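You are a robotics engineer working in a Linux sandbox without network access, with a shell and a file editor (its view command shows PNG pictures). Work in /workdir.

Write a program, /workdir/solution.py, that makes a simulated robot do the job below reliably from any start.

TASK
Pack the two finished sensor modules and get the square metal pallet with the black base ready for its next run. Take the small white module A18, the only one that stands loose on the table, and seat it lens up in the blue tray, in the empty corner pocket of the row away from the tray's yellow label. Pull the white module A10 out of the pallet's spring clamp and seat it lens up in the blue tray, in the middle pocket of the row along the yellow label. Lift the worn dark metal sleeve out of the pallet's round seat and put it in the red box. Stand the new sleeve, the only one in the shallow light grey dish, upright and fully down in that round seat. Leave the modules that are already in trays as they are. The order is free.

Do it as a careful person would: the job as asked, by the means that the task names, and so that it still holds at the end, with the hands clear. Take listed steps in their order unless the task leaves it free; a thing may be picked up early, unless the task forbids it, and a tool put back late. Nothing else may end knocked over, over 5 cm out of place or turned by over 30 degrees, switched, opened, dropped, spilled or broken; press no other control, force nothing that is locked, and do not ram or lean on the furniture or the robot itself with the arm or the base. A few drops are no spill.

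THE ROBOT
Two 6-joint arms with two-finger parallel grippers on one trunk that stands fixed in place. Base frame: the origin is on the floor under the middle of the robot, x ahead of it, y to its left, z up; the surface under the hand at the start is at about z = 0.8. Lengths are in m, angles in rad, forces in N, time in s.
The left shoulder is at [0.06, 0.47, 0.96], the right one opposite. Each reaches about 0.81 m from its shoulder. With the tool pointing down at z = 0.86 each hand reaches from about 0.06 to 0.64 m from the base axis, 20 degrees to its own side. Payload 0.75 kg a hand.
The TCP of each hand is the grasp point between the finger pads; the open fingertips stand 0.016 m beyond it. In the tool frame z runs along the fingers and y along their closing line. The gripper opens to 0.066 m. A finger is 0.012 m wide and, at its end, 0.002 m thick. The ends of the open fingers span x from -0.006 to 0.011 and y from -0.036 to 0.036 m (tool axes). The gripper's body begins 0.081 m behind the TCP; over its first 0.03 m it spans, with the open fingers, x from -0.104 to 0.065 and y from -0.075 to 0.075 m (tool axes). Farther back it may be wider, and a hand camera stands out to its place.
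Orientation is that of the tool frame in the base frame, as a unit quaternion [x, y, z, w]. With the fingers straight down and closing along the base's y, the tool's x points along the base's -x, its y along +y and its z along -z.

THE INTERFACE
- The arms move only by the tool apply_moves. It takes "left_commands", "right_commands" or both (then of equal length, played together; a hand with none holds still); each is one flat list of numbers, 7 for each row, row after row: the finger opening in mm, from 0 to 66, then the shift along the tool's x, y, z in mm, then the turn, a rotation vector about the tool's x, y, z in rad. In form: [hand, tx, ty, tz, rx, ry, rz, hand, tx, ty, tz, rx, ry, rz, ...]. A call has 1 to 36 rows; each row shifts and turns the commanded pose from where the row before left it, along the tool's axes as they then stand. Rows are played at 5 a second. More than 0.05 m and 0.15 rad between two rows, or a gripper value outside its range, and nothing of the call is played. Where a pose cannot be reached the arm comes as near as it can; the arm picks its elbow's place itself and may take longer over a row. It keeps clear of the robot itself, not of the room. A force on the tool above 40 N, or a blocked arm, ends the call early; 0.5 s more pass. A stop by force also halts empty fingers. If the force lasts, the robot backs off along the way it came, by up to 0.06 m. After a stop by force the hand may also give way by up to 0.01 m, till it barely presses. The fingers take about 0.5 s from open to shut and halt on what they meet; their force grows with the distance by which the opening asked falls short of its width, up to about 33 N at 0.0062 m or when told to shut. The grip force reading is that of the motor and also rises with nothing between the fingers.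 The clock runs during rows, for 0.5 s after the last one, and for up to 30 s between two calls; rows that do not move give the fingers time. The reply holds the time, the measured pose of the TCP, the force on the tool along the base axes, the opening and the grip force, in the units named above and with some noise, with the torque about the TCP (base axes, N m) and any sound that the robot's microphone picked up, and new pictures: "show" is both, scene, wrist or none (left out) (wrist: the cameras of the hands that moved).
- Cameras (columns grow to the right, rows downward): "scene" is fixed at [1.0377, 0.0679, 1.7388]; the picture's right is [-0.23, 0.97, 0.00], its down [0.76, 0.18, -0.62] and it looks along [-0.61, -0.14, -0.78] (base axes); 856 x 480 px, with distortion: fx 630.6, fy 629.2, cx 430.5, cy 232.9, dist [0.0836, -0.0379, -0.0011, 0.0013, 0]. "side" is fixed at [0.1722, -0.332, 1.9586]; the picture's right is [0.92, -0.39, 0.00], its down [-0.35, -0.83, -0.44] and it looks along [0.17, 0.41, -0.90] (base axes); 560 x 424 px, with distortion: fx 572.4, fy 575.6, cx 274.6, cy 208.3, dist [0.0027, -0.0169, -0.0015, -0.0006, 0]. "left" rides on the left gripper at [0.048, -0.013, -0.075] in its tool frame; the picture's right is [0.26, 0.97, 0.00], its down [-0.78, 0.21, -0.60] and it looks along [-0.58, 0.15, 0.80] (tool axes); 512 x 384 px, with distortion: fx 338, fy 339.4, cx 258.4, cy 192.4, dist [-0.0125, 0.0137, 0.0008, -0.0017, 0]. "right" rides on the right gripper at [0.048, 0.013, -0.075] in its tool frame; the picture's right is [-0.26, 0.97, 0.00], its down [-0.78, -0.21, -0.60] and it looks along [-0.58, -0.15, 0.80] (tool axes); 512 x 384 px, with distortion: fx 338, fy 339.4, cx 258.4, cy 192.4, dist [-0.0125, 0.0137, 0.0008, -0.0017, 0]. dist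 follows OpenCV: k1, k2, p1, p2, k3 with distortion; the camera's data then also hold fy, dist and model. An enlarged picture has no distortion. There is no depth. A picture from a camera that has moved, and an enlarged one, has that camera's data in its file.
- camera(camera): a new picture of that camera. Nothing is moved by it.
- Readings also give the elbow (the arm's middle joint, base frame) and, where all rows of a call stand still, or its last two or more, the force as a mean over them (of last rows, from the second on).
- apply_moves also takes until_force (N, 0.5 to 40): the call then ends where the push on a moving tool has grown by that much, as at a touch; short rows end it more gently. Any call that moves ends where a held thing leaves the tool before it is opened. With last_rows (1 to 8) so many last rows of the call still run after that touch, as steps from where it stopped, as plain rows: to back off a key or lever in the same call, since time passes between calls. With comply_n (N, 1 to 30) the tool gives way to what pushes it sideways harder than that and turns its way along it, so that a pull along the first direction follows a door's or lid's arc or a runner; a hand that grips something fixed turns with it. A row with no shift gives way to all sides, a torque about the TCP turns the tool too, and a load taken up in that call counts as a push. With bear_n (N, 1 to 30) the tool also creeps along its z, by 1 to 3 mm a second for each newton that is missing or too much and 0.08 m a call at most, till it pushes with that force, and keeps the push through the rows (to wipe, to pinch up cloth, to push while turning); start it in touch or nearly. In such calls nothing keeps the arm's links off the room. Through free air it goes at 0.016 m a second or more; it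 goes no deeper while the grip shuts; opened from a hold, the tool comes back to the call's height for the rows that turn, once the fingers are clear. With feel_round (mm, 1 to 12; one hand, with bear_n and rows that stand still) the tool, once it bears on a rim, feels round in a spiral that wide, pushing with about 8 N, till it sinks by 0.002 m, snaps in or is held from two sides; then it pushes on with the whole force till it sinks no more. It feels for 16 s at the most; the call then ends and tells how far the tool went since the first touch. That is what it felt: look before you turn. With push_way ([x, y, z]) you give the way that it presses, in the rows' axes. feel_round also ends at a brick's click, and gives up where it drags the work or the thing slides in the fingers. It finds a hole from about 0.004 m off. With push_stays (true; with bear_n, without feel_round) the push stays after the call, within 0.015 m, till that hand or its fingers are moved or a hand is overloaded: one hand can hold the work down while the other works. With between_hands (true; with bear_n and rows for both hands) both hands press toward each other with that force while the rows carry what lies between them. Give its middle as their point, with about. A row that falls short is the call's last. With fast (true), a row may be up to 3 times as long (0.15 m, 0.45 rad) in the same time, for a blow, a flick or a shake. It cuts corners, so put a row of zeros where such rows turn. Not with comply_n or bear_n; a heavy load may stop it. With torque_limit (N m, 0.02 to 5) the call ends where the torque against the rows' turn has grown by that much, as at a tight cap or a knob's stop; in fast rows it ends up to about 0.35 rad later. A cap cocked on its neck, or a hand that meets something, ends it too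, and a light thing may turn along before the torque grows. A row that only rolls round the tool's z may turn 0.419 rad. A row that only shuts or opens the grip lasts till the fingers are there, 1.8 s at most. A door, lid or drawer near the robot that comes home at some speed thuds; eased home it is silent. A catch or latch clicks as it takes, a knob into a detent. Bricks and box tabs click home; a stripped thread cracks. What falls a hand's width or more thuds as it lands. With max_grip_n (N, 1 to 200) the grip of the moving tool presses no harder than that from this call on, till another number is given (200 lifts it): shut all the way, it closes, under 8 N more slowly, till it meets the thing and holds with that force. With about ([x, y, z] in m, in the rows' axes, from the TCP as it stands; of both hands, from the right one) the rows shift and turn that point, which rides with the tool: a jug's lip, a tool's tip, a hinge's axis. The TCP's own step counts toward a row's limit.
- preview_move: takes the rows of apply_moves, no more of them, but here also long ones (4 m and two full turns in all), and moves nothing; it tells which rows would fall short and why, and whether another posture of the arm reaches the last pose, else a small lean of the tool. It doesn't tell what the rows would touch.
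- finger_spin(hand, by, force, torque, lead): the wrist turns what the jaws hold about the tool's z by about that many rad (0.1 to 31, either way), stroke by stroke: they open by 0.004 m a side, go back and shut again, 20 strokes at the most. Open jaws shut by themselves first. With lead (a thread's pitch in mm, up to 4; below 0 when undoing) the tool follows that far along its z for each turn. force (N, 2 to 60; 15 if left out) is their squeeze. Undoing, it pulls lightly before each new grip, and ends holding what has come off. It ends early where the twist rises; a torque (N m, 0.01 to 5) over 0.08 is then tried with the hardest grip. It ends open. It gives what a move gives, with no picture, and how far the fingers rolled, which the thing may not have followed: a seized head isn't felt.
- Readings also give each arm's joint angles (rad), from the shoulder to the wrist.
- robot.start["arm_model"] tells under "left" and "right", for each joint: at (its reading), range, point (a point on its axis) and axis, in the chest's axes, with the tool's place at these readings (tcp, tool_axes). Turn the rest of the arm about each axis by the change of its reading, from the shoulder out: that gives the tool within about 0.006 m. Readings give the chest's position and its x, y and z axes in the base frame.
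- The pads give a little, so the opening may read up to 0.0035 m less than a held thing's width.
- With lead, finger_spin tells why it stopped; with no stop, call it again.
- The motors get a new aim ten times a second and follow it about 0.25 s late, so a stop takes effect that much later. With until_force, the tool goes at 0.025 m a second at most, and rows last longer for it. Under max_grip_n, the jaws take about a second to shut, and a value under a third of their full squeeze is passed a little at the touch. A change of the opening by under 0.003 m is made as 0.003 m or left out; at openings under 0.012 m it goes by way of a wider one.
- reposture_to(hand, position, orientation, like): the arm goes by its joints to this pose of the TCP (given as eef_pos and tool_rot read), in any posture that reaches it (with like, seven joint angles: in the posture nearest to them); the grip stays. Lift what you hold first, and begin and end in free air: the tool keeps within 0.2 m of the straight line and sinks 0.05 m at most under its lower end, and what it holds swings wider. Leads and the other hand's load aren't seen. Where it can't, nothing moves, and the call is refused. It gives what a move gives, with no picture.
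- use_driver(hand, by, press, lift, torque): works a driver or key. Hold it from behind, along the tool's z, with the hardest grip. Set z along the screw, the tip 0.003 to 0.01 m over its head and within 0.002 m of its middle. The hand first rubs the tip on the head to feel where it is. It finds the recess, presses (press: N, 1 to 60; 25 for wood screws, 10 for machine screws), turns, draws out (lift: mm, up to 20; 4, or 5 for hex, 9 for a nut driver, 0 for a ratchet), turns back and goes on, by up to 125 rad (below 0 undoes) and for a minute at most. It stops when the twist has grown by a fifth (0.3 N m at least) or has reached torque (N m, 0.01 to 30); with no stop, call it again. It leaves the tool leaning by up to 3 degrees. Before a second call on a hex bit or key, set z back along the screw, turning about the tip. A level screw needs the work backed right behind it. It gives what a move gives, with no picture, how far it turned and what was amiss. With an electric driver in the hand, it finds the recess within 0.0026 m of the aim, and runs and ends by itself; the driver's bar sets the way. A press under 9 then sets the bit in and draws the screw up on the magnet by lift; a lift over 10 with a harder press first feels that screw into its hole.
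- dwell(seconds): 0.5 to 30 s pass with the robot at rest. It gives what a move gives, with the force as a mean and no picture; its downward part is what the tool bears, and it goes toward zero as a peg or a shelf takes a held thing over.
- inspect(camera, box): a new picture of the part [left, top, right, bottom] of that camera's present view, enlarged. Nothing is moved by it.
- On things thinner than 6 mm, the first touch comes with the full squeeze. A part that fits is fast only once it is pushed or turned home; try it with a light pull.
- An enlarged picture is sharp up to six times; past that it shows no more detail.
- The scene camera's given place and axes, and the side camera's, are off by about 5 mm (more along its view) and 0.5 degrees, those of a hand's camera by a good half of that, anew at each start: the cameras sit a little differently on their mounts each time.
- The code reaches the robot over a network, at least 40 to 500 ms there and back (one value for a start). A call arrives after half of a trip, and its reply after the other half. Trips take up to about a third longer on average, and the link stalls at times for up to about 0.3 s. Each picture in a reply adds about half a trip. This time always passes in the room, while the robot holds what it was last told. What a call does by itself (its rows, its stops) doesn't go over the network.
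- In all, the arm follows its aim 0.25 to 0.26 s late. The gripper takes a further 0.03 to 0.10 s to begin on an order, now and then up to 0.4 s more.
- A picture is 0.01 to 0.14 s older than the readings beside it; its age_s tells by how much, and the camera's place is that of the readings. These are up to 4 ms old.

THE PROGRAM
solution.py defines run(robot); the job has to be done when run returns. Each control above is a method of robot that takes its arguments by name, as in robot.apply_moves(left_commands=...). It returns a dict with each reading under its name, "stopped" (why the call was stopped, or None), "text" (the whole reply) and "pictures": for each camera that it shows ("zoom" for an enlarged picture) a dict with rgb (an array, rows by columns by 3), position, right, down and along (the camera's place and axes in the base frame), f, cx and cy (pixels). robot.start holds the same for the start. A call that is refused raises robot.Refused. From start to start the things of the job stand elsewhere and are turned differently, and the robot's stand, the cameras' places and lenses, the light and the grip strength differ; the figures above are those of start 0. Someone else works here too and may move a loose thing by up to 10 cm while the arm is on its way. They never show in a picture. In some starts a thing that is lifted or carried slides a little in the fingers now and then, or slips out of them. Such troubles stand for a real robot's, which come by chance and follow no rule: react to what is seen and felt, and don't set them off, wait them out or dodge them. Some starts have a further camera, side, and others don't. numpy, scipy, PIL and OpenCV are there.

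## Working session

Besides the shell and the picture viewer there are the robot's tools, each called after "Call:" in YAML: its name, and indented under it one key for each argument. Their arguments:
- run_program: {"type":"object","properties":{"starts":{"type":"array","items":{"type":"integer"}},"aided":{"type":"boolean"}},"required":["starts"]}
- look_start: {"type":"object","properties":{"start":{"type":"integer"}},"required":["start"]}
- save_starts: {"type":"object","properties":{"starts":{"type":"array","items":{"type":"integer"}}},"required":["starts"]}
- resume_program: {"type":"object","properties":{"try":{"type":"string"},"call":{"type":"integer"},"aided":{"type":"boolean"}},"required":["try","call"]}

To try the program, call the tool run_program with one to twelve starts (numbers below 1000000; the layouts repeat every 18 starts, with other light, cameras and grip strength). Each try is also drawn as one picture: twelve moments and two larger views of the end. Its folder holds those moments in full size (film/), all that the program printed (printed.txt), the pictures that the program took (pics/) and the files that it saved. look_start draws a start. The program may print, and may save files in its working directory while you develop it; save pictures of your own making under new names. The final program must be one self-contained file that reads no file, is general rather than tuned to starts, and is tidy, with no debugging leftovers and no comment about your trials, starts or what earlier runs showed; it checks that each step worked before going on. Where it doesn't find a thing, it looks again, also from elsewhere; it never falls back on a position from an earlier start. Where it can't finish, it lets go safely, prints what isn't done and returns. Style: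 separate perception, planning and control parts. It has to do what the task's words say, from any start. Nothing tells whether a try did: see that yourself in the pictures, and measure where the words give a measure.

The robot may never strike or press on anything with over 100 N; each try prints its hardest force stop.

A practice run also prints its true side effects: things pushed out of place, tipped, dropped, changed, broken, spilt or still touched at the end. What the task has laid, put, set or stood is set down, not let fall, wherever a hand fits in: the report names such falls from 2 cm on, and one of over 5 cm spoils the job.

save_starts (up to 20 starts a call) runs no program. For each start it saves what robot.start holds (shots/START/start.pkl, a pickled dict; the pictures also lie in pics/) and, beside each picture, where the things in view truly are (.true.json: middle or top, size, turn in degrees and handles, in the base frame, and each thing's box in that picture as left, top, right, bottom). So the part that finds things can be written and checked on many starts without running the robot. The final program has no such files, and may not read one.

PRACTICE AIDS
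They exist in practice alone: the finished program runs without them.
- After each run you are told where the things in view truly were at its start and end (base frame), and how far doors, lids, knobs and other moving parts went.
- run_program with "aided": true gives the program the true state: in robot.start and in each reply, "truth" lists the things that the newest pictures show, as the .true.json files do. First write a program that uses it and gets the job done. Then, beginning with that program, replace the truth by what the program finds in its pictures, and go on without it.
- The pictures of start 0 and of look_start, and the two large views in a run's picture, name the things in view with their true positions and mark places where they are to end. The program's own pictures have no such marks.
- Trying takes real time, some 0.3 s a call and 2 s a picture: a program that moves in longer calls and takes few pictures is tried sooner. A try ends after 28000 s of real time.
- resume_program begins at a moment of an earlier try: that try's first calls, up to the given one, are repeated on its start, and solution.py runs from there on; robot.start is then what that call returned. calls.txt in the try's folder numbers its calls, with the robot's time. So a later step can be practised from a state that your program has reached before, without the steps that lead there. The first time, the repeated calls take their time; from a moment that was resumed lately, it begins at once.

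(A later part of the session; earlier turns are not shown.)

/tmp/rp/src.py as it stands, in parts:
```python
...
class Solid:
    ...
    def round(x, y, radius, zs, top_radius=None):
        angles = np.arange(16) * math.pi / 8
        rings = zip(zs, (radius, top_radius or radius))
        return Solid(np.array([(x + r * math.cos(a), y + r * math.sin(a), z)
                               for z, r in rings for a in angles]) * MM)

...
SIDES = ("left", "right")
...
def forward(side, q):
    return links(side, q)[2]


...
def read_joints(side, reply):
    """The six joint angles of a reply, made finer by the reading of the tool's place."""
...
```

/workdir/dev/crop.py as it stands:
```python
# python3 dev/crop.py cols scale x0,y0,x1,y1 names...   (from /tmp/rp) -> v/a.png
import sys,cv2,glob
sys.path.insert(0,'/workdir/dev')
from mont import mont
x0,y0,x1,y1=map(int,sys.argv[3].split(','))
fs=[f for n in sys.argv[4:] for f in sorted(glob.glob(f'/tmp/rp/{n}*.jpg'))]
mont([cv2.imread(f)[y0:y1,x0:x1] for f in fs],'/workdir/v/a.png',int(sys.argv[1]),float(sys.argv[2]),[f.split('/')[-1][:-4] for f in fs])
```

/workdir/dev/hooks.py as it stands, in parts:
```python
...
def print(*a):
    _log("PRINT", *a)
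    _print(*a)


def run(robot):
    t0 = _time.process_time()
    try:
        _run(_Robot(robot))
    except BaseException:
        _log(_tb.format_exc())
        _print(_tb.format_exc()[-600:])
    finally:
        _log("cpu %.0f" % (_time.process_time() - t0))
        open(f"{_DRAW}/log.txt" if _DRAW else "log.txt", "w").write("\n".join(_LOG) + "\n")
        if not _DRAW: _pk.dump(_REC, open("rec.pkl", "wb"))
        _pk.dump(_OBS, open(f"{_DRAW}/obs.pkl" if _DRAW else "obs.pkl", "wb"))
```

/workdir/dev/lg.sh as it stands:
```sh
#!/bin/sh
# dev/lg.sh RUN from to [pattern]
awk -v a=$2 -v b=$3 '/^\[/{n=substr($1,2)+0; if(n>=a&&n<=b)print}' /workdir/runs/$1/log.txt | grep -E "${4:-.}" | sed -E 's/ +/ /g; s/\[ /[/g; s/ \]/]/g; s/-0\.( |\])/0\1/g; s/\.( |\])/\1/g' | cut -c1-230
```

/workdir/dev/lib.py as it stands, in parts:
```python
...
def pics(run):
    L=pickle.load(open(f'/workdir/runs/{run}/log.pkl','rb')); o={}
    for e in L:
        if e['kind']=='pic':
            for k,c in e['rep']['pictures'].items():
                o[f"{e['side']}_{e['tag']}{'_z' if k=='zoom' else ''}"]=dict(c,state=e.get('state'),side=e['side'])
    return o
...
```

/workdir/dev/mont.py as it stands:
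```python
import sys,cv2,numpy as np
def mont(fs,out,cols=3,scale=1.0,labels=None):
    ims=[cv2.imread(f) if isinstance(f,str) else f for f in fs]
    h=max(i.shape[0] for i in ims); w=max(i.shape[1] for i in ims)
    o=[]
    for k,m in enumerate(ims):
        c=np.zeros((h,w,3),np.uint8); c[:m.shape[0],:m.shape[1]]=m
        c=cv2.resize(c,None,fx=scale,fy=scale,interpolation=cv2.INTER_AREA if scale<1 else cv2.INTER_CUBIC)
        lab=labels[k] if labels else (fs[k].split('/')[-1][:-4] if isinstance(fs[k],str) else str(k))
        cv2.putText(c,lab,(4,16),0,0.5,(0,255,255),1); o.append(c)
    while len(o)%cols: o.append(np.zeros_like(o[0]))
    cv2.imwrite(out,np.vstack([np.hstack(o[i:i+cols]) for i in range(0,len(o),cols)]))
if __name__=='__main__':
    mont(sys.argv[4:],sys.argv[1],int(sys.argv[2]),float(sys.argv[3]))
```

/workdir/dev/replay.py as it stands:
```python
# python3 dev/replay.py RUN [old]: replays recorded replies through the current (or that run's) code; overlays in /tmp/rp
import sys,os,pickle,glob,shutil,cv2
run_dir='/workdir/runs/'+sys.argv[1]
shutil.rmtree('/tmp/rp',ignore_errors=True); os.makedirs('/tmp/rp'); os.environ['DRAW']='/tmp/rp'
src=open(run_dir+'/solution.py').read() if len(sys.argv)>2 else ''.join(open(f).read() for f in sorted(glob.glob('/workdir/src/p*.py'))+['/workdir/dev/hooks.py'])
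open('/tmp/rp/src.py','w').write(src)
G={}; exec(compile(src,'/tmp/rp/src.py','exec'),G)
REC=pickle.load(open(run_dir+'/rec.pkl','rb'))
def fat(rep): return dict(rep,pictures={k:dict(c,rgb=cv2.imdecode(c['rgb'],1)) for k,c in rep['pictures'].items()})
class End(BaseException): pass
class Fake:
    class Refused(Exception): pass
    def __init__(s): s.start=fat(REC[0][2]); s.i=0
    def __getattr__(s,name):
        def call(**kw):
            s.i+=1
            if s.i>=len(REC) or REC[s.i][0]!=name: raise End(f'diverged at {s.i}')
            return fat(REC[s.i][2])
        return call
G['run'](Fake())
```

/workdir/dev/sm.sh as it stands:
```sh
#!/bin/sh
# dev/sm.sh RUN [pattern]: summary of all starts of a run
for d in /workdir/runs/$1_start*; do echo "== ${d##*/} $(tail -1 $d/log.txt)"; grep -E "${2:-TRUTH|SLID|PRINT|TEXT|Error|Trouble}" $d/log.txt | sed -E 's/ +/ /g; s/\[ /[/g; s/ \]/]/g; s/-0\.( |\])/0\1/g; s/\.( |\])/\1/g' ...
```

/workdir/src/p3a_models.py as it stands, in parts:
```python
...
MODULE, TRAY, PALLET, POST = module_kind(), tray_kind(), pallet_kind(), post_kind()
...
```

```bash
cd /workdir && dev/lg.sh 012_start8 60 100 'A18|PLAN|STEER|HOLD|PRINT|bend' | head -70
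```

```text
[60] bend 0.76 dq [-13 104 -114 21 -2 -22] miss [0.2 3 -1.6 0.1 -4.4 1.2] mm [-0.3 -0.9 0.9]
[60] obs ri A18 sc 0.45 n 178 sh 0.91 inn [1.3 3 -0.1 -0.3 0.1 0.1]
[61] bend 0.78 dq [-7 -6 16 8 -18 -7] miss [-0.3 -2 -1.5 3.2 -6.5 -3.8] mm [-0.8 -1.6 -2.3]
[61] obs ri A18 sc 0.43 n 215 sh 0.98 inn [0.1 0 0.7 -0.3 0.1 -0.2]
[62] bend 0.78 dq [-1 -5 1 7 -8 -2] miss [1.1 -1.4 0.1 -4.4 2.1 3.8] mm [0.1 0 -0.9]
[62] obs ri A18 sc 0.43 n 202 sh 0.95 inn [-0.2 0.3 0.4 -0.1 0.1 -0.1]
[62] STEER 3 miss [-0.3 0.2 -1.3]
[63] bend 0.70 dq [-6 67 -83 7 14 -10] miss [-0.7 -1.5 1.3 4.6 -2.5 -3] mm [0 -0.3 -0.5]
[63] obs ri A18 sc 0.57 n 171 sh 0.99 inn [0.7 1.3 -1 -0.1 0.1 0]
[63] STEER 1 miss [-0.4 1.1 0.4]
[64] obs ri A18 sc 0.02 n 100 sh 0.57 inn [0 0 0 0 0 0]
[64] HOLD A18 n 40 mid [-3.2 -0.1 27.6] axis [33 0.1 -46.8]
[65] bend 0.65 dq [0 -38 -45 20 80 -29] miss [-0.1 -1.9 1.2 -1.1 -1.6 0.1] mm [-0.2 0 -1]
[65] held A18 still 0.53 slid 0.53 [0 0 0.1 0 0.1 0] true [230 106 43] tilt 2
[65] PLAN A18 right w 9 tilt 35 to tray [352.6 -125 804.3] yaw -90
[68] bend 1.97 dq [-58 -769 1318 1005 -421 4675] miss [1.1 5 -2.1 9.8 -1.9 -12.9] mm [-0.1 -1.3 1]
[68] held A18 still 0.43 slid 0.44 [0.1 -0.1 0.4 0 0 0] true [-14 -16 45] tilt 5
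[68] held A18 still 0.43 slid 0.44 [0.1 -0.1 0.4 0 0 0] true [-14 -16 45] tilt 5
[69] bend 1.96 dq [11 70 -14 243 -96 -270] miss [1.3 3 0.5 5.9 -0.9 -3.3] mm [0.6 -0.3 1.2]
[69] held A18 still 0.38 slid 0.40 [0.1 -0.1 0.5 0 0 0] true [-2 4 35] tilt 0
[70] bend 1.97 dq [-3 3 15 44 -24 -46] miss [-1.1 1.6 2.1 -2.3 0.3 5.3] mm [0.4 1.1 1.4]
[70] held A18 still 0.36 slid 0.39 [0.1 -0.2 0.6 0 -0.1 0] true [1 2 33] tilt 1
[71] bend 1.98 dq [-2 1 6 9 -5 -6] miss [-0.4 0.3 3.9 1.2 -1.7 -1] mm [0.7 1.1 1.2]
[71] held A18 still 0.36 slid 0.39 [0.2 -0.2 0.7 0 -0.1 0] true [1 2 32] tilt 1
[71] STEER 3 miss [0.7 1.5 1.5]
[72] bend 1.98 dq [0 25 11 84 -20 -88] miss [-0.2 -0.5 -1.4 -18.2 5.9 18.6] mm [0.8 0.2 0.1]
[72] held A18 still 0.36 slid 0.38 [0.2 -0.2 0.7 0 -0.1 0] true [1 1 22] tilt 1
[73] bend 1.99 dq [-1 0 0 -11 5 10] miss [1.2 0.1 -0.3 -3.5 1.1 3.8] mm [0.6 -0.3 0.1]
[73] held A18 still 0.36 slid 0.38 [0.1 -0.2 0.6 0 -0.1 0] true [1 0 21] tilt 1
[73] STEER 2 miss [0.5 -0.4 0]
[74] bend 1.99 dq [1 19 4 67 -9 -69] miss [0.9 5 2.7 -3.1 -2.3 1.4] mm [1.1 1.2 3.1]
[74] held A18 still 0.39 slid 0.41 [0.3 -0.3 0.3 -0.4 -0.6 0] true [1 1 18] tilt 0
[75] bend 1.99 dq [1 12 3 19 -6 -22] miss [0 10.6 2.5 4.2 -2.3 -3] mm [1.2 1.5 5.2]
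[75] held A18 still 0.34 slid 0.41 [0.4 -0.4 0.4 -0.5 -0.8 0] true [1 2 18] tilt 0
[76] bend 1.99 dq [-1 -14 0 -73 9 77] miss [3.3 -2.2 -0.4 10.9 -2 -5.1] mm [0.3 -1.6 -1.4]
[76] held A18 still 0.36 slid 0.41 [0.4 -0.3 0.2 -0.5 -0.9 0] true [1 -2 19] tilt 1
[77] bend 1.99 dq [3 -3 0 10 -1 -4] miss [1.9 -1.3 -1.2 -8.3 -0.5 9.9] mm [0.1 -0.6 -0.7]
[77] held A18 still 0.40 slid 0.43 [0.4 -0.3 0.3 -0.5 -0.8 0] true [1 -1 20] tilt 0
[78] bend 1.99 dq [3 -2 -1 -9 -1 10] miss [1.4 -0.6 -0.2 0.5 0.9 -1.6] mm [0.5 -0.6 -0.3]
[78] held A18 still 0.40 slid 0.42 [0.4 -0.3 0.2 -0.4 -0.7 0] true [1 -1 21] tilt 0
[79] bend 1.99 dq [2 -1 0 -1 1 1] miss [-0.2 -0.2 0 -3.1 2.6 5.8] mm [0.5 0.1 0.1]
[79] held A18 still 0.41 slid 0.43 [0.4 -0.3 0.2 -0.5 -0.8 0] true [1 0 21] tilt 0
[79] STEER 4 miss [0.4 0 0]
[80] bend 1.99 dq [-1 19 3 61 -6 -61] miss [-0.1 5.9 0.3 -19.4 -0.8 22.6] mm [0.7 1.4 3.2]
[80] held A18 still 0.39 slid 0.42 [0.4 -0.3 0.3 -0.5 -0.8 0] true [1 1 18] tilt 0
[81] bend 1.99 dq [0 12 1 1 -4 0] miss [-1.8 10.1 3.6 10.4 -1.3 -17.1] mm [1 2 5.1]
[81] held A18 still 0.38 slid 0.43 [0.4 -0.4 0.3 -0.5 -0.9 0] true [1 2 18] tilt 0
[82] bend 1.99 dq [-2 -14 0 -69 10 66] miss [1.5 -0.5 0.4 4.1 -2.8 -2.1] mm [0 -0.4 -0.3]
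[82] held A18 still 0.42 slid 0.44 [0.4 -0.3 0.3 -0.5 -0.8 0] true [0 -1 21] tilt 1
[82] STEER 1 miss [0.1 -0.5 -0.5]
[83] bend 1.99 dq [2 18 4 65 -11 -66] miss [2.6 6.8 1.5 -1.7 -6.1 4.7] mm [0.8 0.7 3.4]
[83] held A18 still 0.40 slid 0.43 [0.3 -0.3 0.3 -0.4 -0.6 0] true [1 0 18] tilt 0
[84] bend 1.99 dq [3 12 2 19 -9 -16] miss [-1.4 9.2 6.2 21 0.1 -31.7] mm [1.9 1.9 5.2]
[84] held A18 still 0.41 slid 0.44 [0.4 -0.3 0.2 -0.5 -0.8 0] true [2 2 18] tilt 0
[85] bend 1.99 dq [-2 -15 2 -60 12 52] miss [-1.1 0.5 0.8 0.4 -2.1 2.1] mm [-0.5 0.6 0.4]
[85] held A18 still 0.40 slid 0.42 [0.4 -0.3 0.4 -0.5 -0.8 0] true [0 0 21] tilt 0
[85] STEER 1 miss [-0.3 0.5 0.1]
[86] bend 1.99 dq [0 18 4 64 -11 -63] miss [-0.1 6.7 1.2 3.8 -0.7 -7.4] mm [0.7 0.8 3.1]
[86] held A18 still 0.41 slid 0.43 [0.3 -0.3 0.2 -0.5 -0.7 0] true [1 1 18] tilt 0
[87] bend 1.99 dq [0 13 2 22 -4 -28] miss [-0.1 10.2 3.4 -8.8 -2.3 6.8] mm [1.5 2.3 5.7]
[87] held A18 still 0.37 slid 0.42 [0.4 -0.3 0.3 -0.5 -0.9 0] true [2 2 18] tilt 0
[88] bend 1.99 dq [-1 -14 -1 -90 10 92] miss [-1.4 -0.8 0.7 8.9 -0.4 -10.5] mm [-0.5 0.2 -0.4]
[88] held A18 still 0.42 slid 0.43 [0.4 -0.3 0.3 -0.5 -0.8 0] true [0 0 21] tilt 1
[88] STEER 1 miss [0 0.1 -0.4]
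[89] bend 1.99 dq [-1 18 5 70 -10 -75] miss [-0.1 7 2 9.4 -4.5 -8.8] mm [0.2 1 3.3]
[89] held A18 still 0.41 slid 0.43 [0.3 -0.3 0.3 -0.4 -0.6 0] true [0 1 18] tilt 0
[90] bend 1.99 dq [0 13 2 29 -8 -29] miss [-3.1 10.1 2.8 4.7 3.2 -12.9] mm [1.2 2.1 5.1]
[90] held A18 still 0.36 slid 0.43 [0.5 -0.4 0.5 -0.5 -0.9 0] true [2 2 18] tilt 0
[91] bend 1.99 dq [-3 -14 -1 -76 15 72] miss [2 1.5 -0.3 11.1 -1.1 -5.5] mm [0.4 -1 0.2]
[91] held A18 still 0.42 slid 0.44 [0.4 -0.3 0.2 -0.6 -0.9 0] true [1 -1 21] tilt 1
```

```bash
cd /workdir && dev/sm.sh 012 PUT 70 | head -50; dev/lg.sh 012_start8 44 65 'A18|PLAN|STEER|HOLD|PRINT|search|obs' | head -70; time python3 dev/replay.py 012_start8 old >/dev/null
```

```text
== 012_start0 [94] cpu 51
[27] PUT worn [-2.2 -0.1 -0.1 -0.6 -0.4 0] true [-4 -1 -2] tilt 0 play
[41] PUT A10 [0.5 -0.1 0 0 0.2 0.2] true [-1 0 14] tilt 0 play [0.2 -1
[71] PUT A18 [-0.6 0.3 0.1 -0.1 -0.1 -0.7] true [0 0 14] tilt 0 play [
[93] PUT new [0.2 -0.1 0 0 0.2 0.1] true [0 0 11] tilt 0 play [-0.4 -1
== 012_start1 [87] cpu 56
[31] PUT worn [-1.6 1.5 -0.1 -0.2 -0.3 -0.1] true [-3 0 -2] tilt 0 pla
[47] PUT A10 [-0.3 -0.7 0 0.2 0 0.2] true [1 0 14] tilt 0 play [0.2 -1
[68] PUT A18 [-0.4 0.1 0.1 0.3 -0.4 -0.2] true [-1 0 14] tilt 0 play [
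[86] PUT new [-0.5 0.9 0 -0.2 0.2 -0.1] true [-1 0 11] tilt 0 play [-1
== 012_start2 [103] cpu 59
[28] PUT worn [-3.5 -1.7 0 0.3 0.2 0] true [-5 -1 -2] tilt 0 play [0.2
[49] PUT A10 [-0.6 -0.1 0 0.3 -0.3 0.1] true [0 -1 14] tilt 0 play [0.
[81] PUT A18 [-0.1 1.1 -0.1 0.2 -0.2 0.2] true [-1 0 14] tilt 0 play [
[102] PUT new [-0.2 0.4 0 0 0.2 0.1] true [-1 0 11] tilt 0 play [-0.3 
== 012_start4 [115] cpu 64
[27] PUT worn [0.2 2.1 -2.8 1.2 1.9 0.4] true [-3 -1 -2] tilt 0 play [
[40] PUT worn [-0.7 0.9 -0.1 -0.2 0.4 0.1] true [-1 -2 -2] tilt 0 play
[54] PUT A10 [1.4 0.8 0 0.3 0 -0.2] true [1 -2 14] tilt 0 play [0.3 -1
[88] PUT A18 [-1 0.2 0 0.6 -0.1 0.2] true [-1 1 14] tilt 0 play [-1 -7
[114] PUT new [0.3 0.4 0 -0.1 0 -0.1] true [0 0 11] tilt 0 play [-2.2 
== 012_start5 [120] cpu 66
[31] PUT worn [-2.1 -2.1 -0.1 0.2 0.4 0.1] true [-3 1 -2] tilt 0 play 
[58] PUT A10 [-0.2 0.1 0 0.2 -0.2 -0.2] true [0 0 14] tilt 0 play [0.6
[75] PUT A18 [0.1 0.1 0 0 0 -0.1] true [91 118 9] tilt 0 play [0.5 -12
[99] PUT A18 [-0.5 0.3 -0.1 -0.3 0.4 0.1] true [1 1 14] tilt 0 play [-
[119] PUT new [-0.8 0.2 0 0.1 0 -0.2] true [-1 0 11] tilt 0 play [0.2 
== 012_start6 [90] cpu 52
[32] PUT worn [1.8 1.2 -1.7 1.3 0.7 0] true [-2 0 -2] tilt 0 play [-0.
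[54] PUT A10 [0.2 0.5 0 0.3 -0.3 -0.1] true [0 0 14] tilt 0 play [-0.5
[73] PUT A18 [-1 0 0 0.3 0.6 -0.2] true [0 0 14] tilt 0 play [0.1 -11.
[89] PUT new [0.4 -0.5 0 -0.2 0.1 0] true [0 -1 11] tilt 0 play [0.5 -
== 012_start7 [133] cpu 76
[31] PUT worn [-1.4 0.9 -0.1 0.5 0.2 -0.1] true [-3 0 -2] tilt 0 play 
[53] PUT A10 [0.4 0.6 0.3 -0.2 0.2 0.5] true [1 -1 14] tilt 0 play [-0
[132] PUT new [-0.8 0 0 0.1 0 -0.2] true [0 1 11] tilt 0 play [-0.5 -1
== 012_start8 [275] cpu 102
[28] PUT worn [-1.5 -0.8 -0.1 0.1 0.1 0.2] true [-2 -2 -2] tilt 0 play
[43] PUT A10 [-0.9 -0.2 0 0.1 -0.2 0.4] true [0 -1 14] tilt 0 play [0.
[274] PUT new [0.2 0.2 0 0 0.2 0] true [0 0 11] tilt 0 play [1.1 -18.8
[48] obs ri post sc 0.75 n 31 sh 0.09 inn [1.5 36.9 -5.8 2 -1.4 1.7]
[48] obs ri A18 sc 0.04 n 143 sh 0.70 inn [0 0.3 -1.1 -0.1 0 0]
[48] PRINT A18 is not where it was
[51] obs sc pallet sc 0.54 n 700 sh 1.00 inn [0 0.1 0 0 0 0]
[51] obs sc tray sc 0.49 n 266 sh 1.00 inn [0.2 0.3 -0.3 0.2 0.1 0]
[51] obs sc box sc 0.78 n 107 sh 1.00 inn [-0.3 -0.2 -0.3 0 -0.1 0.1]
[51] obs sc dish sc 0.72 n 132 sh 1.00 inn [0.2 -0.1 0.1 0 0 0]
[51] obs sc post sc 0.53 n 403 sh 1.00 inn [-0.4 0.2 0.2 0 0 0.1]
[52] search scene r20 [('0.57', 577, -15), ('0.11', 572, -19), ('-0.01', 578, -18)]
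[52] obs sc A18 sc 0.57 n 279 sh 1.00 inn [-0.7 -0.6 -0.1 0 -0.1 0]
[52] PLAN A18 right w 10 tilt 35 to tray [348.8 -121.5 804.3] yaw -90
[55] obs ri dish sc -0.03 n 25 sh 0.09 inn [0 0 0 0 0 0]
[55] obs ri A18 sc 0.41 n 71 sh 0.30 inn [5.5 -5 45.8 -1.3 2.6 -1.5]
[56] obs ri A18 sc 0.39 n 197 sh 1.00 inn [-1.4 -1.5 3.6 -2.7 0.5 1.9]
[57] obs ri A18 sc 0.45 n 192 sh 1.00 inn [-2.2 0.7 4.4 -1.7 0.8 0.5]
[58] obs ri A18 sc 0.41 n 193 sh 1.00 inn [-0.9 0.4 1.7 -0.5 0.4 0.2]
[59] obs ri A18 sc 0.43 n 193 sh 1.00 inn [-0.1 0.3 0.6 -0.3 0.2 0]
[59] STEER 4 miss [0.2 0.1 -1.5]
[60] obs ri A18 sc 0.45 n 178 sh 0.91 inn [1.3 3 -0.1 -0.3 0.1 0.1]
[61] obs ri A18 sc 0.43 n 215 sh 0.98 inn [0.1 0 0.7 -0.3 0.1 -0.2]
[62] obs ri A18 sc 0.43 n 202 sh 0.95 inn [-0.2 0.3 0.4 -0.1 0.1 -0.1]
[62] STEER 3 miss [-0.3 0.2 -1.3]
[63] obs ri A18 sc 0.57 n 171 sh 0.99 inn [0.7 1.3 -1 -0.1 0.1 0]
[63] STEER 1 miss [-0.4 1.1 0.4]
[64] obs ri A18 sc 0.02 n 100 sh 0.57 inn [0 0 0 0 0 0]
[64] HOLD A18 n 40 mid [-3.2 -0.1 27.6] axis [33 0.1 -46.8]
[65] held A18 still 0.53 slid 0.53 [0 0 0.1 0 0.1 0] true [230 106 43] tilt 2
[65] PLAN A18 right w 9 tilt 35 to tray [352.6 -125 804.3] yaw -90
real	2m27.717s
user	2m26.624s
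sys	0m1.858s
```

```bash
cd /workdir && ls /tmp/rp | sed -n 1,400p | grep -E '^0(48|55|56|60|63|64|65)' ; python3 dev/crop.py 3 0.55 0,0,1024,768 048_post 048_A18 055_A18 056_A18 063_A18 064_A18
```

```text
048_A18.jpg
048_post.jpg
055_A18.jpg
055_dish.jpg
056_A18.jpg
060_A18.jpg
063_A18.jpg
064_A18.jpg
064_hold.jpg
065_held.jpg
```

View /workdir/v/a.png

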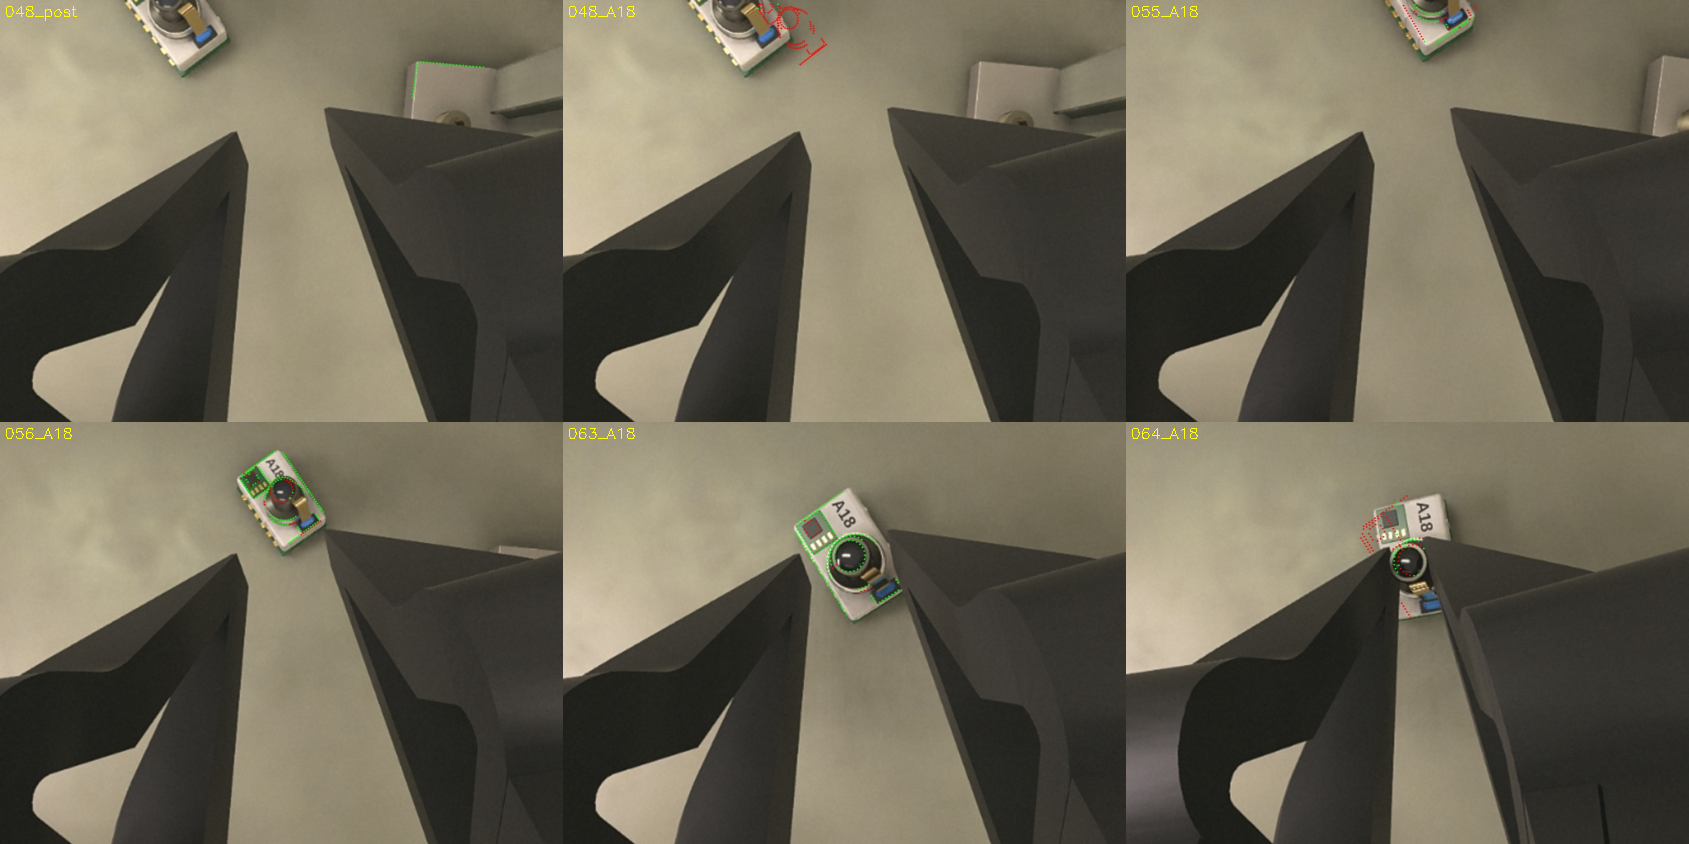

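```bash
cd /workdir && cat > dev/g1.py <<'EOF'
from lib import *
import re
for d in sorted(glob.glob('/workdir/runs/01[12]_start*')):
    R=pickle.load(open(d+'/rec.pkl','rb'))
    for l in open(d+'/log.txt'):
        m=re.match(r'\[(\d+)\] HOLD A18',l)
        if not m: continue
        n=int(m.group(1)); a,b=R[n-1][2],R[n][2]
        side='left' if 'left_commands' in R[n][1] else 'right'
        T=forward(side,read_joints(side,b))
        ta,tb=a['truth'][0],b['truth'][0]
        cl=math.degrees(math.atan2(-T[0,1],T[1,1]))
        print(d[-10:],n,side,'open %.1f'%(b[side+'_opening']*1000),'turn before %.0f after %.0f'%(((cl-ta['yaw'])+90)%180-90,((cl-tb['yaw'])+90)%180-90),ta['yaw'],tb['yaw'],np.round((np.array(tb['centre'])-ta['centre'])*1000),tb['tilt'],'tilt tool %.0f'%math.degrees(math.acos(-T[2,2])))
EOF
cd dev && python3 g1.py
```

```text
11_start12 60 left open 20.8 turn before -3 after -3 11.0 11.0 [0. 0. 0.] 0 tilt tool 22
011_start3 51 left open 20.7 turn before -2 after -2 19.0 19.0 [0. 0. 0.] 0 tilt tool 36
012_start0 51 right open 8.7 turn before -20 after -13 37.0 30.0 [1. 1. 0.] 2 tilt tool 32
012_start1 56 left open 20.8 turn before 1 after -0 -76.0 -75.0 [1. 0. 0.] 1 tilt tool 41
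012_start2 65 right open 20.9 turn before 5 after 5 176.0 176.0 [0. 0. 0.] 0 tilt tool 27
012_start4 79 right open 33.0 turn before 87 after 87 -62.0 -62.0 [0. 0. 0.] 0 tilt tool 23
012_start5 65 left open 20.9 turn before -2 after -2 3.0 3.0 [0. 0. 0.] 0 tilt tool 27
012_start5 89 right open 32.8 turn before -89 after -89 -60.0 -60.0 [-1.  0.  0.] 0 tilt tool 24
012_start6 66 right open 33.0 turn before 89 after 89 79.0 79.0 [0. 1. 0.] 0 tilt tool 25
012_start8 64 right open 8.9 turn before -20 after 2 -140.0 -162.0 [0. 0. 0.] 3 tilt tool 35
```

```bash
cd /workdir && for d in runs/01[12]_start*; do grep -B1 -h "HOLD" $d/log.txt | grep obs | awk '{printf "%s %s/%s/%s  ", $4,$6,$8,$10}'; echo; done; dev/lg.sh 012_start7 54 100 'A18|STEER|PRINT|bend' | cut -c1-150 | head -64; python3 dev/replay.py 012_start7 old >/dev/null
```

```text
worn 0.53/51/0.53  new 0.64/80/0.68  
worn 0.57/75/0.78  A10 0.36/256/0.90  A18 0.51/251/0.91  new 0.61/97/0.84  
worn 0.47/55/0.57  A10 0.34/249/0.95  A18 0.30/249/0.92  new 0.57/97/0.84  
worn 0.53/55/0.57  A10 0.62/247/0.82  new 0.72/85/0.73  
worn 0.54/52/0.54  A10 0.47/166/0.97  A18 0.51/78/0.45  new 0.61/73/0.62  
worn 0.52/44/0.46  A10 0.35/173/0.96  A18 0.33/237/0.97  new 0.54/78/0.67  
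worn 0.49/57/0.59  A10 0.44/208/1.00  A18 0.42/176/0.96  new 0.58/93/0.81  
worn 0.46/47/0.49  worn 0.47/59/0.61  A10 0.49/242/1.00  A18 0.45/235/0.96  new 0.57/83/0.72  
worn 0.57/39/0.41  A10 0.41/184/0.95  A18 0.42/241/0.99  A18 0.64/189/0.97  new 0.58/72/0.62  
worn 0.52/75/0.78  A10 0.36/238/1.00  A18 0.48/165/0.97  new 0.60/94/0.81  
worn 0.48/53/0.55  A10 0.61/255/0.85  new 0.74/85/0.71  
worn 0.65/71/0.74  A10 0.46/198/1.00  A18 0.02/100/0.57  new 0.59/98/0.84  
[54] bend 1.68 dq [499 -1268 896 -58 872 546] miss [0.1 4.6 0.2 -1.6 4.9 -1.7] mm [0.5 0.1 1.1]
[57] bend 1.05 dq [348 1194 -640 166 -1301 3228] miss [0.6 -18.5 16.9 16.7 -16.9 -17.6] mm [1.2 -0.6 -7.7]
[57] obs ri A18 sc 0.35 n 234 sh 1.00 inn [0.8 0 -0.2 -0.1 0 0]
[58] bend 0.83 dq [-46 138 -198 43 57 -65] miss [-2.7 -4.4 9.3 -2.4 -6.7 2.5] mm [-0.9 2.3 0]
[58] obs ri A18 sc 0.31 n 206 sh 1.00 inn [-0.6 -0.2 -1.1 -0.2 0 -0.1]
[58] STEER 1 miss [-1.1 1.8 1.1]
[59] bend 0.64 dq [5 137 -186 -38 45 50] miss [-0.7 -2.7 7.7 4.7 -6.4 -6.4] mm [0.2 0.5 0.5]
[59] obs ri A18 sc 0.32 n 180 sh 0.92 inn [0 0 -0.7 0 0.1 0.1]
[59] STEER 1 miss [0.1 0.6 1.2]
[60] bend 0.50 dq [2 92 -135 -12 39 14] miss [1.6 -3.5 0.7 -1.1 2.2 2.4] mm [0.7 -0.8 -1.9]
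[60] obs ri A18 sc 0.36 n 178 sh 0.94 inn [0.5 -0.2 0.7 0.1 0.1 0]
[61] bend 0.51 dq [2 -11 14 -1 -6 1] miss [0.8 -3.5 -12.3 -0.7 14.6 3.6] mm [-0.2 -1.3 -5.8]
[61] obs ri A18 sc 0.34 n 185 sh 0.97 inn [0.1 0 0.2 0.1 0.1 0.1]
[62] bend 0.51 dq [0 -6 -7 3 10 -2] miss [1 -4.3 -0.7 1 -4.5 -2] mm [-0.6 -1.4 -4.1]
[62] obs ri A18 sc 0.35 n 184 sh 0.97 inn [0.4 -0.7 -0.2 0 0 0.1]
[63] bend 0.52 dq [2 -9 9 2 -10 -4] miss [-0.7 -5.8 -3.2 -6.8 0.1 7.5] mm [-1.9 -0.1 -5.4]
[63] obs ri A18 sc 0.34 n 184 sh 0.97 inn [0 -0.3 0 0.1 0 0]
[63] STEER 4 miss [-1.7 -0.1 -5.4]
[64] PRINT the fingers did not close on A18
[66] bend 0.84 dq [-11 -224 321 57 -91 -69] miss [-0.7 -6 1.7 2.7 -2.3 -2] mm [-0.6 -0.1 -3.8]
[66] PLAN A18 right w 10 tilt 45 to tray [521.5 -124.8 805] yaw -90
[68] bend 1.02 dq [56 -148 180 -63 -65 87] miss [-0.1 -4.1 6.2 10.1 -8.3 -9] mm [0.4 -0.4 -1.4]
[68] obs ri A18 sc 0.34 n 236 sh 1.00 inn [0.5 -1 -0.5 -0.2 0.1 -5.3]
[69] bend 0.87 dq [-25 120 -143 -109 6 152] miss [0.6 0.6 -1.8 12.5 -1.2 -14.5] mm [0.6 -1.4 -0.6]
[69] obs ri A18 sc 0.30 n 204 sh 1.00 inn [-0.4 -0.6 -1 -0.1 0 -2.3]
[69] PRINT the right arm cannot reach that far
[70] bend 1.09 dq [-3 -180 216 13 -36 -16] miss [1.2 -3 -1.7 -7.6 4.5 8.1] mm [0.2 -0.1 -2]
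[70] PLAN A18 right w 10 tilt -45 to tray [521.2 -124.8 804.9] yaw -90
[73] bend 1.06 dq [36 28 -32 -130 -1 -2970] miss [0.9 -0.8 0.6 1 -2.2 -2.7] mm [0.3 -0.7 -0.6]
[73] obs ri A18 sc 0.35 n 246 sh 1.00 inn [-3.5 -2.2 -1.5 0 0.2 -1.1]
[74] bend 0.86 dq [-9 147 -204 -5 51 -2] miss [-2.2 1.5 -0.3 -0.1 2 -0.4] mm [-0.9 1.4 1.2]
[74] obs ri A18 sc 0.38 n 249 sh 1.00 inn [-0.9 0.1 -0.4 0 0.1 -0.4]
[74] STEER 1 miss [-1.2 0.6 1.6]
[75] bend 0.66 dq [-1 141 -193 -7 55 12] miss [-0.2 -1.6 2.2 2.9 -0.6 -7.5] mm [0.3 0.1 -0.2]
[75] obs ri A18 sc 0.29 n 266 sh 1.00 inn [-0.4 0.5 -0.5 0.1 0 0]
[75] STEER 1 miss [-0.2 -0.1 0.2]
[76] bend 0.52 dq [-1 93 -141 5 48 -12] miss [-0.7 -1.5 5 -1.5 -0.1 2.5] mm [0.1 1.1 1]
[76] obs ri A18 sc 0.20 n 271 sh 1.00 inn [0 0 0 0 0 0]
[76] PRINT A18 is not where it was
[77] bend 0.85 dq [2 -229 331 -11 -102 13] miss [-0.6 -2.3 0.2 9.2 -2.1 -10.4] mm [0 -0.6 -1.8]
[78] bend 1.68 dq [-342 -1318 833 126 1270 -459] miss [0.4 3.9 -2.4 -2.9 8.1 1.7] mm [0.4 0.7 0.1]
[80] obs sc A18 sc 0.50 n 288 sh 1.00 inn [-0.3 1.2 -0.1 0 0 0]
[80] PLAN A18 right w 10 tilt -45 to tray [518.3 -126.6 804.5] yaw -90
[83] bend 1.06 dq [359 1158 -621 -160 -1307 503] miss [-4 -2.1 4.9 -6.4 -2.4 7.1] mm [-1.6 2.7 0.2]
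[83] obs ri A18 sc -0.25 n 261 sh 1.00 inn [0 0 0 0 0 0]
[83] PRINT A18 is not where it was
[84] bend 1.23 dq [3 -168 178 -8 -10 10] miss [1.8 -0.4 -3.5 3.1 -0.5 -5.2] mm [0.3 -1.7 -1.7]
[85] bend 1.68 dq [-363 -989 441 161 1321 -509] miss [5.9 2 1.2 -1.5 1.3 -0.3] mm [0.6 -0.8 0.8]
[87] obs sc A18 sc 0.50 n 288 sh 1.00 inn [-0.4 1.3 -0.1 0 0 0]
[87] PLAN A18 right w 10 tilt -45 to tray [518 -126.9 804.3] yaw -90
[89] bend 1.12 dq [346 1109 -561 -101 -1311 423] miss [0.8 2 1.2 3.4 -9 -3.1] mm [0 -1.3 0.6]
[89] obs ri A18 sc -0.27 n 249 sh 1.00 inn [0 0 0 0 0 0]
[89] PRINT A18 is not where it was
[90] bend 1.28 dq [2 -163 160 -2 2 3] miss [-0.1 -0.3 -1.8 -2.5 4.4 -3.7] mm [-0.1 0.3 -0.4]
[91] bend 1.68 dq [-341 -942 401 103 1305 -433] miss [4.8 2.3 0.6 -3.4 1.4 10.7] mm [0.2 -0.3 0.7]
[93] obs sc A18 sc 0.50 n 288 sh 1.00 inn [-0.4 1.4 -0.1 0 0 0]
[93] PLAN A18 right w 10 tilt -45 to tray [517.8 -127.1 804.2] yaw -90
[95] bend 1.11 dq [336 1112 -572 -62 -1301 383] miss [-0.3 0.2 0.3 9.6 -6.7 -7.8] mm [-0.2 -1.1 -0.6]
[95] obs ri A18 sc -0.25 n 245 sh 1.00 inn [0 0 0 0 0 0]
[95] PRINT A18 is not where it was
[96] bend 1.27 dq [0 -163 160 0 3 0] miss [-0.5 2.2 -5.2 -12.4 3.3 10.5] mm [-1.5 0.4 -0.4]
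[97] bend 1.68 dq [-331 -944 407 56 1296 -370] miss [-3.6 2.3 0 0 3 -1.3] mm [-0.1 0.8 0.5]
[99] obs sc A18 sc 0.50 n 288 sh 1.00 inn [-0.4 1.5 -0.1 0 0 0]
[99] PLAN A18 right w 10 tilt -45 to tray [517.7 -127.1 804.1] yaw -90
```

```bash
cd /workdir && python3 dev/crop.py 3 1.2 300,0,760,400 060_A18 063_A18 074_A18 075_A18 076_A18 083_A18
```

```text
(no output)
```

View /workdir/v/a.png

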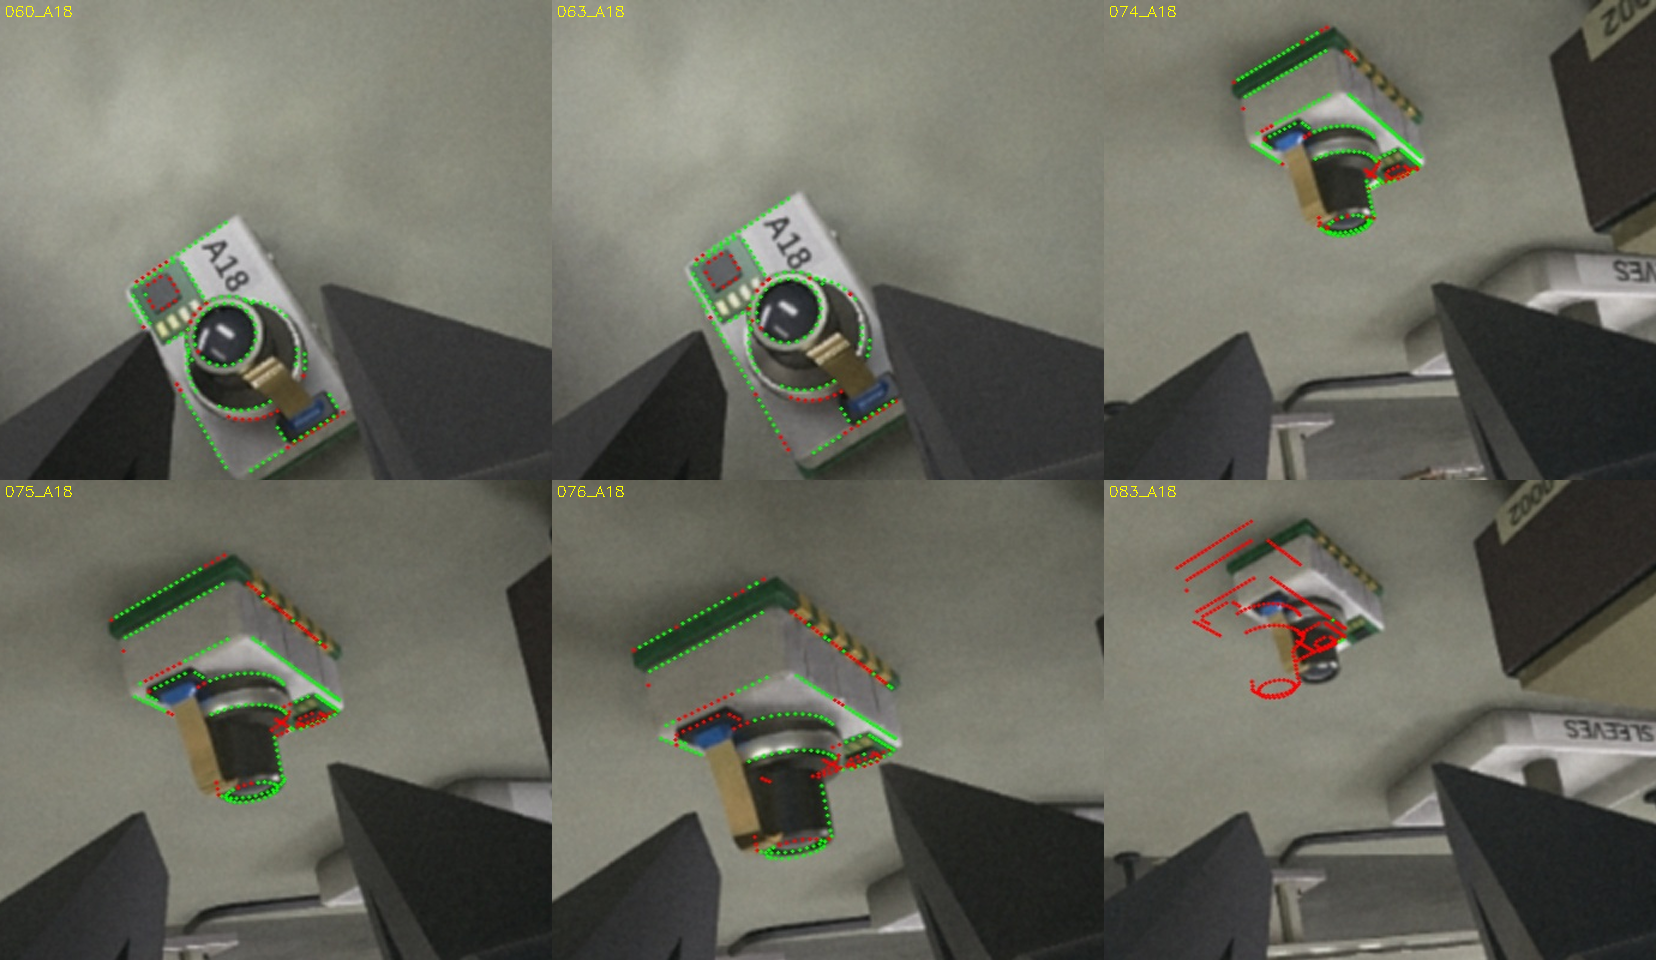

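```bash
cd /workdir && cat > dev/g2.py <<'EOF'
from lib import *
import re
rows=[]
for d in sorted(glob.glob('/workdir/runs/01[12]_start*')):
    R=pickle.load(open(d+'/rec.pkl','rb'))
    prev=None
    for l in open(d+'/log.txt'):
        m=re.match(r'\[(\d+)\]\s+bend (\S+) dq \[(.*?)\] miss \[(.*?)\] mm \[(.*?)\]',l)
        if not m: continue
        n=int(m.group(1)); side='left' if 'left_commands' in R[n][1] else 'right'
        dq,miss,mm=(np.array(m.group(i).split(),float) for i in (3,4,5))
        q=read_joints(side,R[n][2])+miss/1000
        way=(forward(side,q)-forward(side,q-dq/1000))[:3,3]*1000
        z=forward(side,q)[2,3]
        rows.append((np.linalg.norm(way),way[2],float(m.group(2)),*mm,z,R[n][2][side+'_gripper_force']>5,*dq,*miss))
r=np.array(rows)
for held in (0,1):
  for lo,hi in ((0,2),(2,4),(4,8),(8,14),(14,25),(25,60),(60,999)):
    for nm,sel in (('up',r[:,1]>0),('dn',r[:,1]<=0)):
        s=r[(r[:,0]>=lo)&(r[:,0]<hi)&sel&(r[:,7]==held)]
        if len(s)>2: print(held,lo,hi,nm,len(s),'lat med %.1f p90 %.1f'%tuple(np.percentile(np.hypot(s[:,3],s[:,4]),[50,90])),'z mean %.1f sd %.1f'%(s[:,5].mean(),s[:,5].std()))
print('joint miss*sign by travel')
for j in range(6):
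    o=[]
    for lo,hi in ((1,3),(3,6),(6,12),(12,25),(25,60),(60,200),(200,9999)):
        for sg in (1,-1):
            s=r[(r[:,8+j]*sg>=lo)&(r[:,8+j]*sg<hi)&(r[:,7]==0)]
            o.append('%5.1f±%3.1f'%(np.median(s[:,14+j]*sg),1.48*np.median(np.abs(s[:,14+j]-np.median(s[:,14+j])))) if len(s)>3 else '    -    ')
    print(j,' '.join(o))
EOF
cat > dev/g3.py <<'EOF'
from lib import *
# per-edge-group likeness of the module model in logged wrist views
s=MODULE.shape
groups=[];last=None
for i,r in enumerate(s.rows):
    key=(round(r[2]*1000,2),tuple(r[9:13].round(1)))
    if key!=last: groups.append(key); last=key
def gid(rows):
    return np.array([groups.index((round(r[2]*1000,2),tuple(r[9:13].round(1)))) if (round(r[2]*1000,2),tuple(r[9:13].round(1))) in groups else len(groups) for r in rows])
D=[]
for d in sorted(glob.glob('/workdir/runs/012_start*')):
    R=pickle.load(open(d+'/rec.pkl','rb'))
    for n,name,cam,vp,T,sc,scr in pickle.load(open(d+'/obs.pkl','rb')):
        if name not in('A10','A18') or cam not in SIDES or sc<0.15 or scr is None: continue
        p=R[n][2]['pictures'].get(cam)
        if p is None: continue
        D.append((d[-7:],n,dict(p,rgb=cv2.imdecode(p['rgb'],1)),vp,T,scr))
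pickle.dump(D,open('/tmp/modviews.pkl','wb')); print(len(D))
EOF
cd dev && python3 g2.py && python3 g3.py
```

```text
0 0 2 up 16 lat med 0.7 p90 1.1 z mean -0.9 sd 1.2
0 0 2 dn 14 lat med 1.0 p90 1.2 z mean -0.4 sd 1.1
0 2 4 up 23 lat med 0.8 p90 1.9 z mean -1.7 sd 2.2
0 2 4 dn 9 lat med 1.0 p90 1.8 z mean 0.1 sd 1.8
0 4 8 up 8 lat med 1.2 p90 1.7 z mean -2.1 sd 2.3
0 14 25 dn 50 lat med 0.9 p90 1.4 z mean 0.1 sd 1.3
0 25 60 up 69 lat med 0.8 p90 1.9 z mean -1.2 sd 1.8
0 25 60 dn 109 lat med 0.8 p90 1.7 z mean -0.0 sd 1.8
0 60 999 up 78 lat med 1.1 p90 3.5 z mean 0.6 sd 1.1
0 60 999 dn 51 lat med 1.5 p90 2.8 z mean -1.4 sd 2.7
1 0 2 up 58 lat med 0.6 p90 1.3 z mean -0.0 sd 0.8
1 0 2 dn 43 lat med 0.7 p90 1.2 z mean 0.0 sd 0.7
1 2 4 up 28 lat med 0.7 p90 2.1 z mean -0.8 sd 2.4
1 2 4 dn 34 lat med 0.8 p90 1.5 z mean 0.7 sd 1.7
1 4 8 up 44 lat med 0.5 p90 1.5 z mean -0.4 sd 1.5
1 4 8 dn 144 lat med 1.5 p90 2.7 z mean 3.1 sd 2.1
1 8 14 dn 53 lat med 0.8 p90 1.6 z mean 0.1 sd 1.5
1 14 25 dn 43 lat med 0.7 p90 1.6 z mean 0.2 sd 1.3
1 25 60 up 53 lat med 0.7 p90 1.7 z mean -1.7 sd 2.8
1 25 60 dn 9 lat med 1.0 p90 2.0 z mean -0.3 sd 1.6
1 60 999 up 22 lat med 1.4 p90 2.0 z mean -0.0 sd 1.3
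1 60 999 dn 24 lat med 1.1 p90 1.6 z mean -1.7 sd 1.6
joint miss*sign by travel
0   0.6±0.9   0.5±0.6   1.0±1.4   0.0±1.8  -0.3±1.4   0.6±2.1   0.2±2.0  -0.2±1.6   0.3±1.3   0.0±1.8   0.4±4.0   0.9±2.2  -1.1±2.8  -0.6±4.1
1   0.5±1.9   0.8±0.6  -0.4±3.4   2.6±1.2  -3.9±3.3   3.5±3.4   0.6±2.7     -      -0.6±2.7   3.7±3.8  -1.4±3.8   0.8±3.9  -4.6±7.8  -3.8±6.8
2   0.1±2.2  -1.3±1.6  -0.2±3.8   0.8±5.2   1.3±4.3   0.2±6.0  -0.2±2.5   2.3±9.8   1.0±3.8  -0.3±5.3   0.3±6.1  -2.9±5.5  -1.7±6.8  -4.2±6.7
3   0.6±1.6   1.1±1.7   0.6±3.2   0.9±2.8   0.5±3.3   0.1±3.8   0.4±4.3   0.8±3.8   0.5±3.3   0.6±3.3  -0.4±3.3   1.1±3.1   0.2±2.5   1.5±2.4
4  -3.2±3.8  -0.1±3.2   0.3±6.2  -1.2±2.0   0.6±5.3  -0.2±2.5  -3.2±2.4   1.5±5.6   0.6±3.9   1.3±3.4   0.7±3.5   0.3±4.4   1.0±3.8   6.7±5.8
5   1.0±0.7   1.1±1.3   0.4±4.0  -0.3±3.3   1.3±3.0   2.1±3.0  -0.9±4.0  -1.2±3.3  -1.4±5.1  -0.6±5.0  -9.0±9.3  -2.0±3.0   0.3±5.6  -1.5±6.1
140
```

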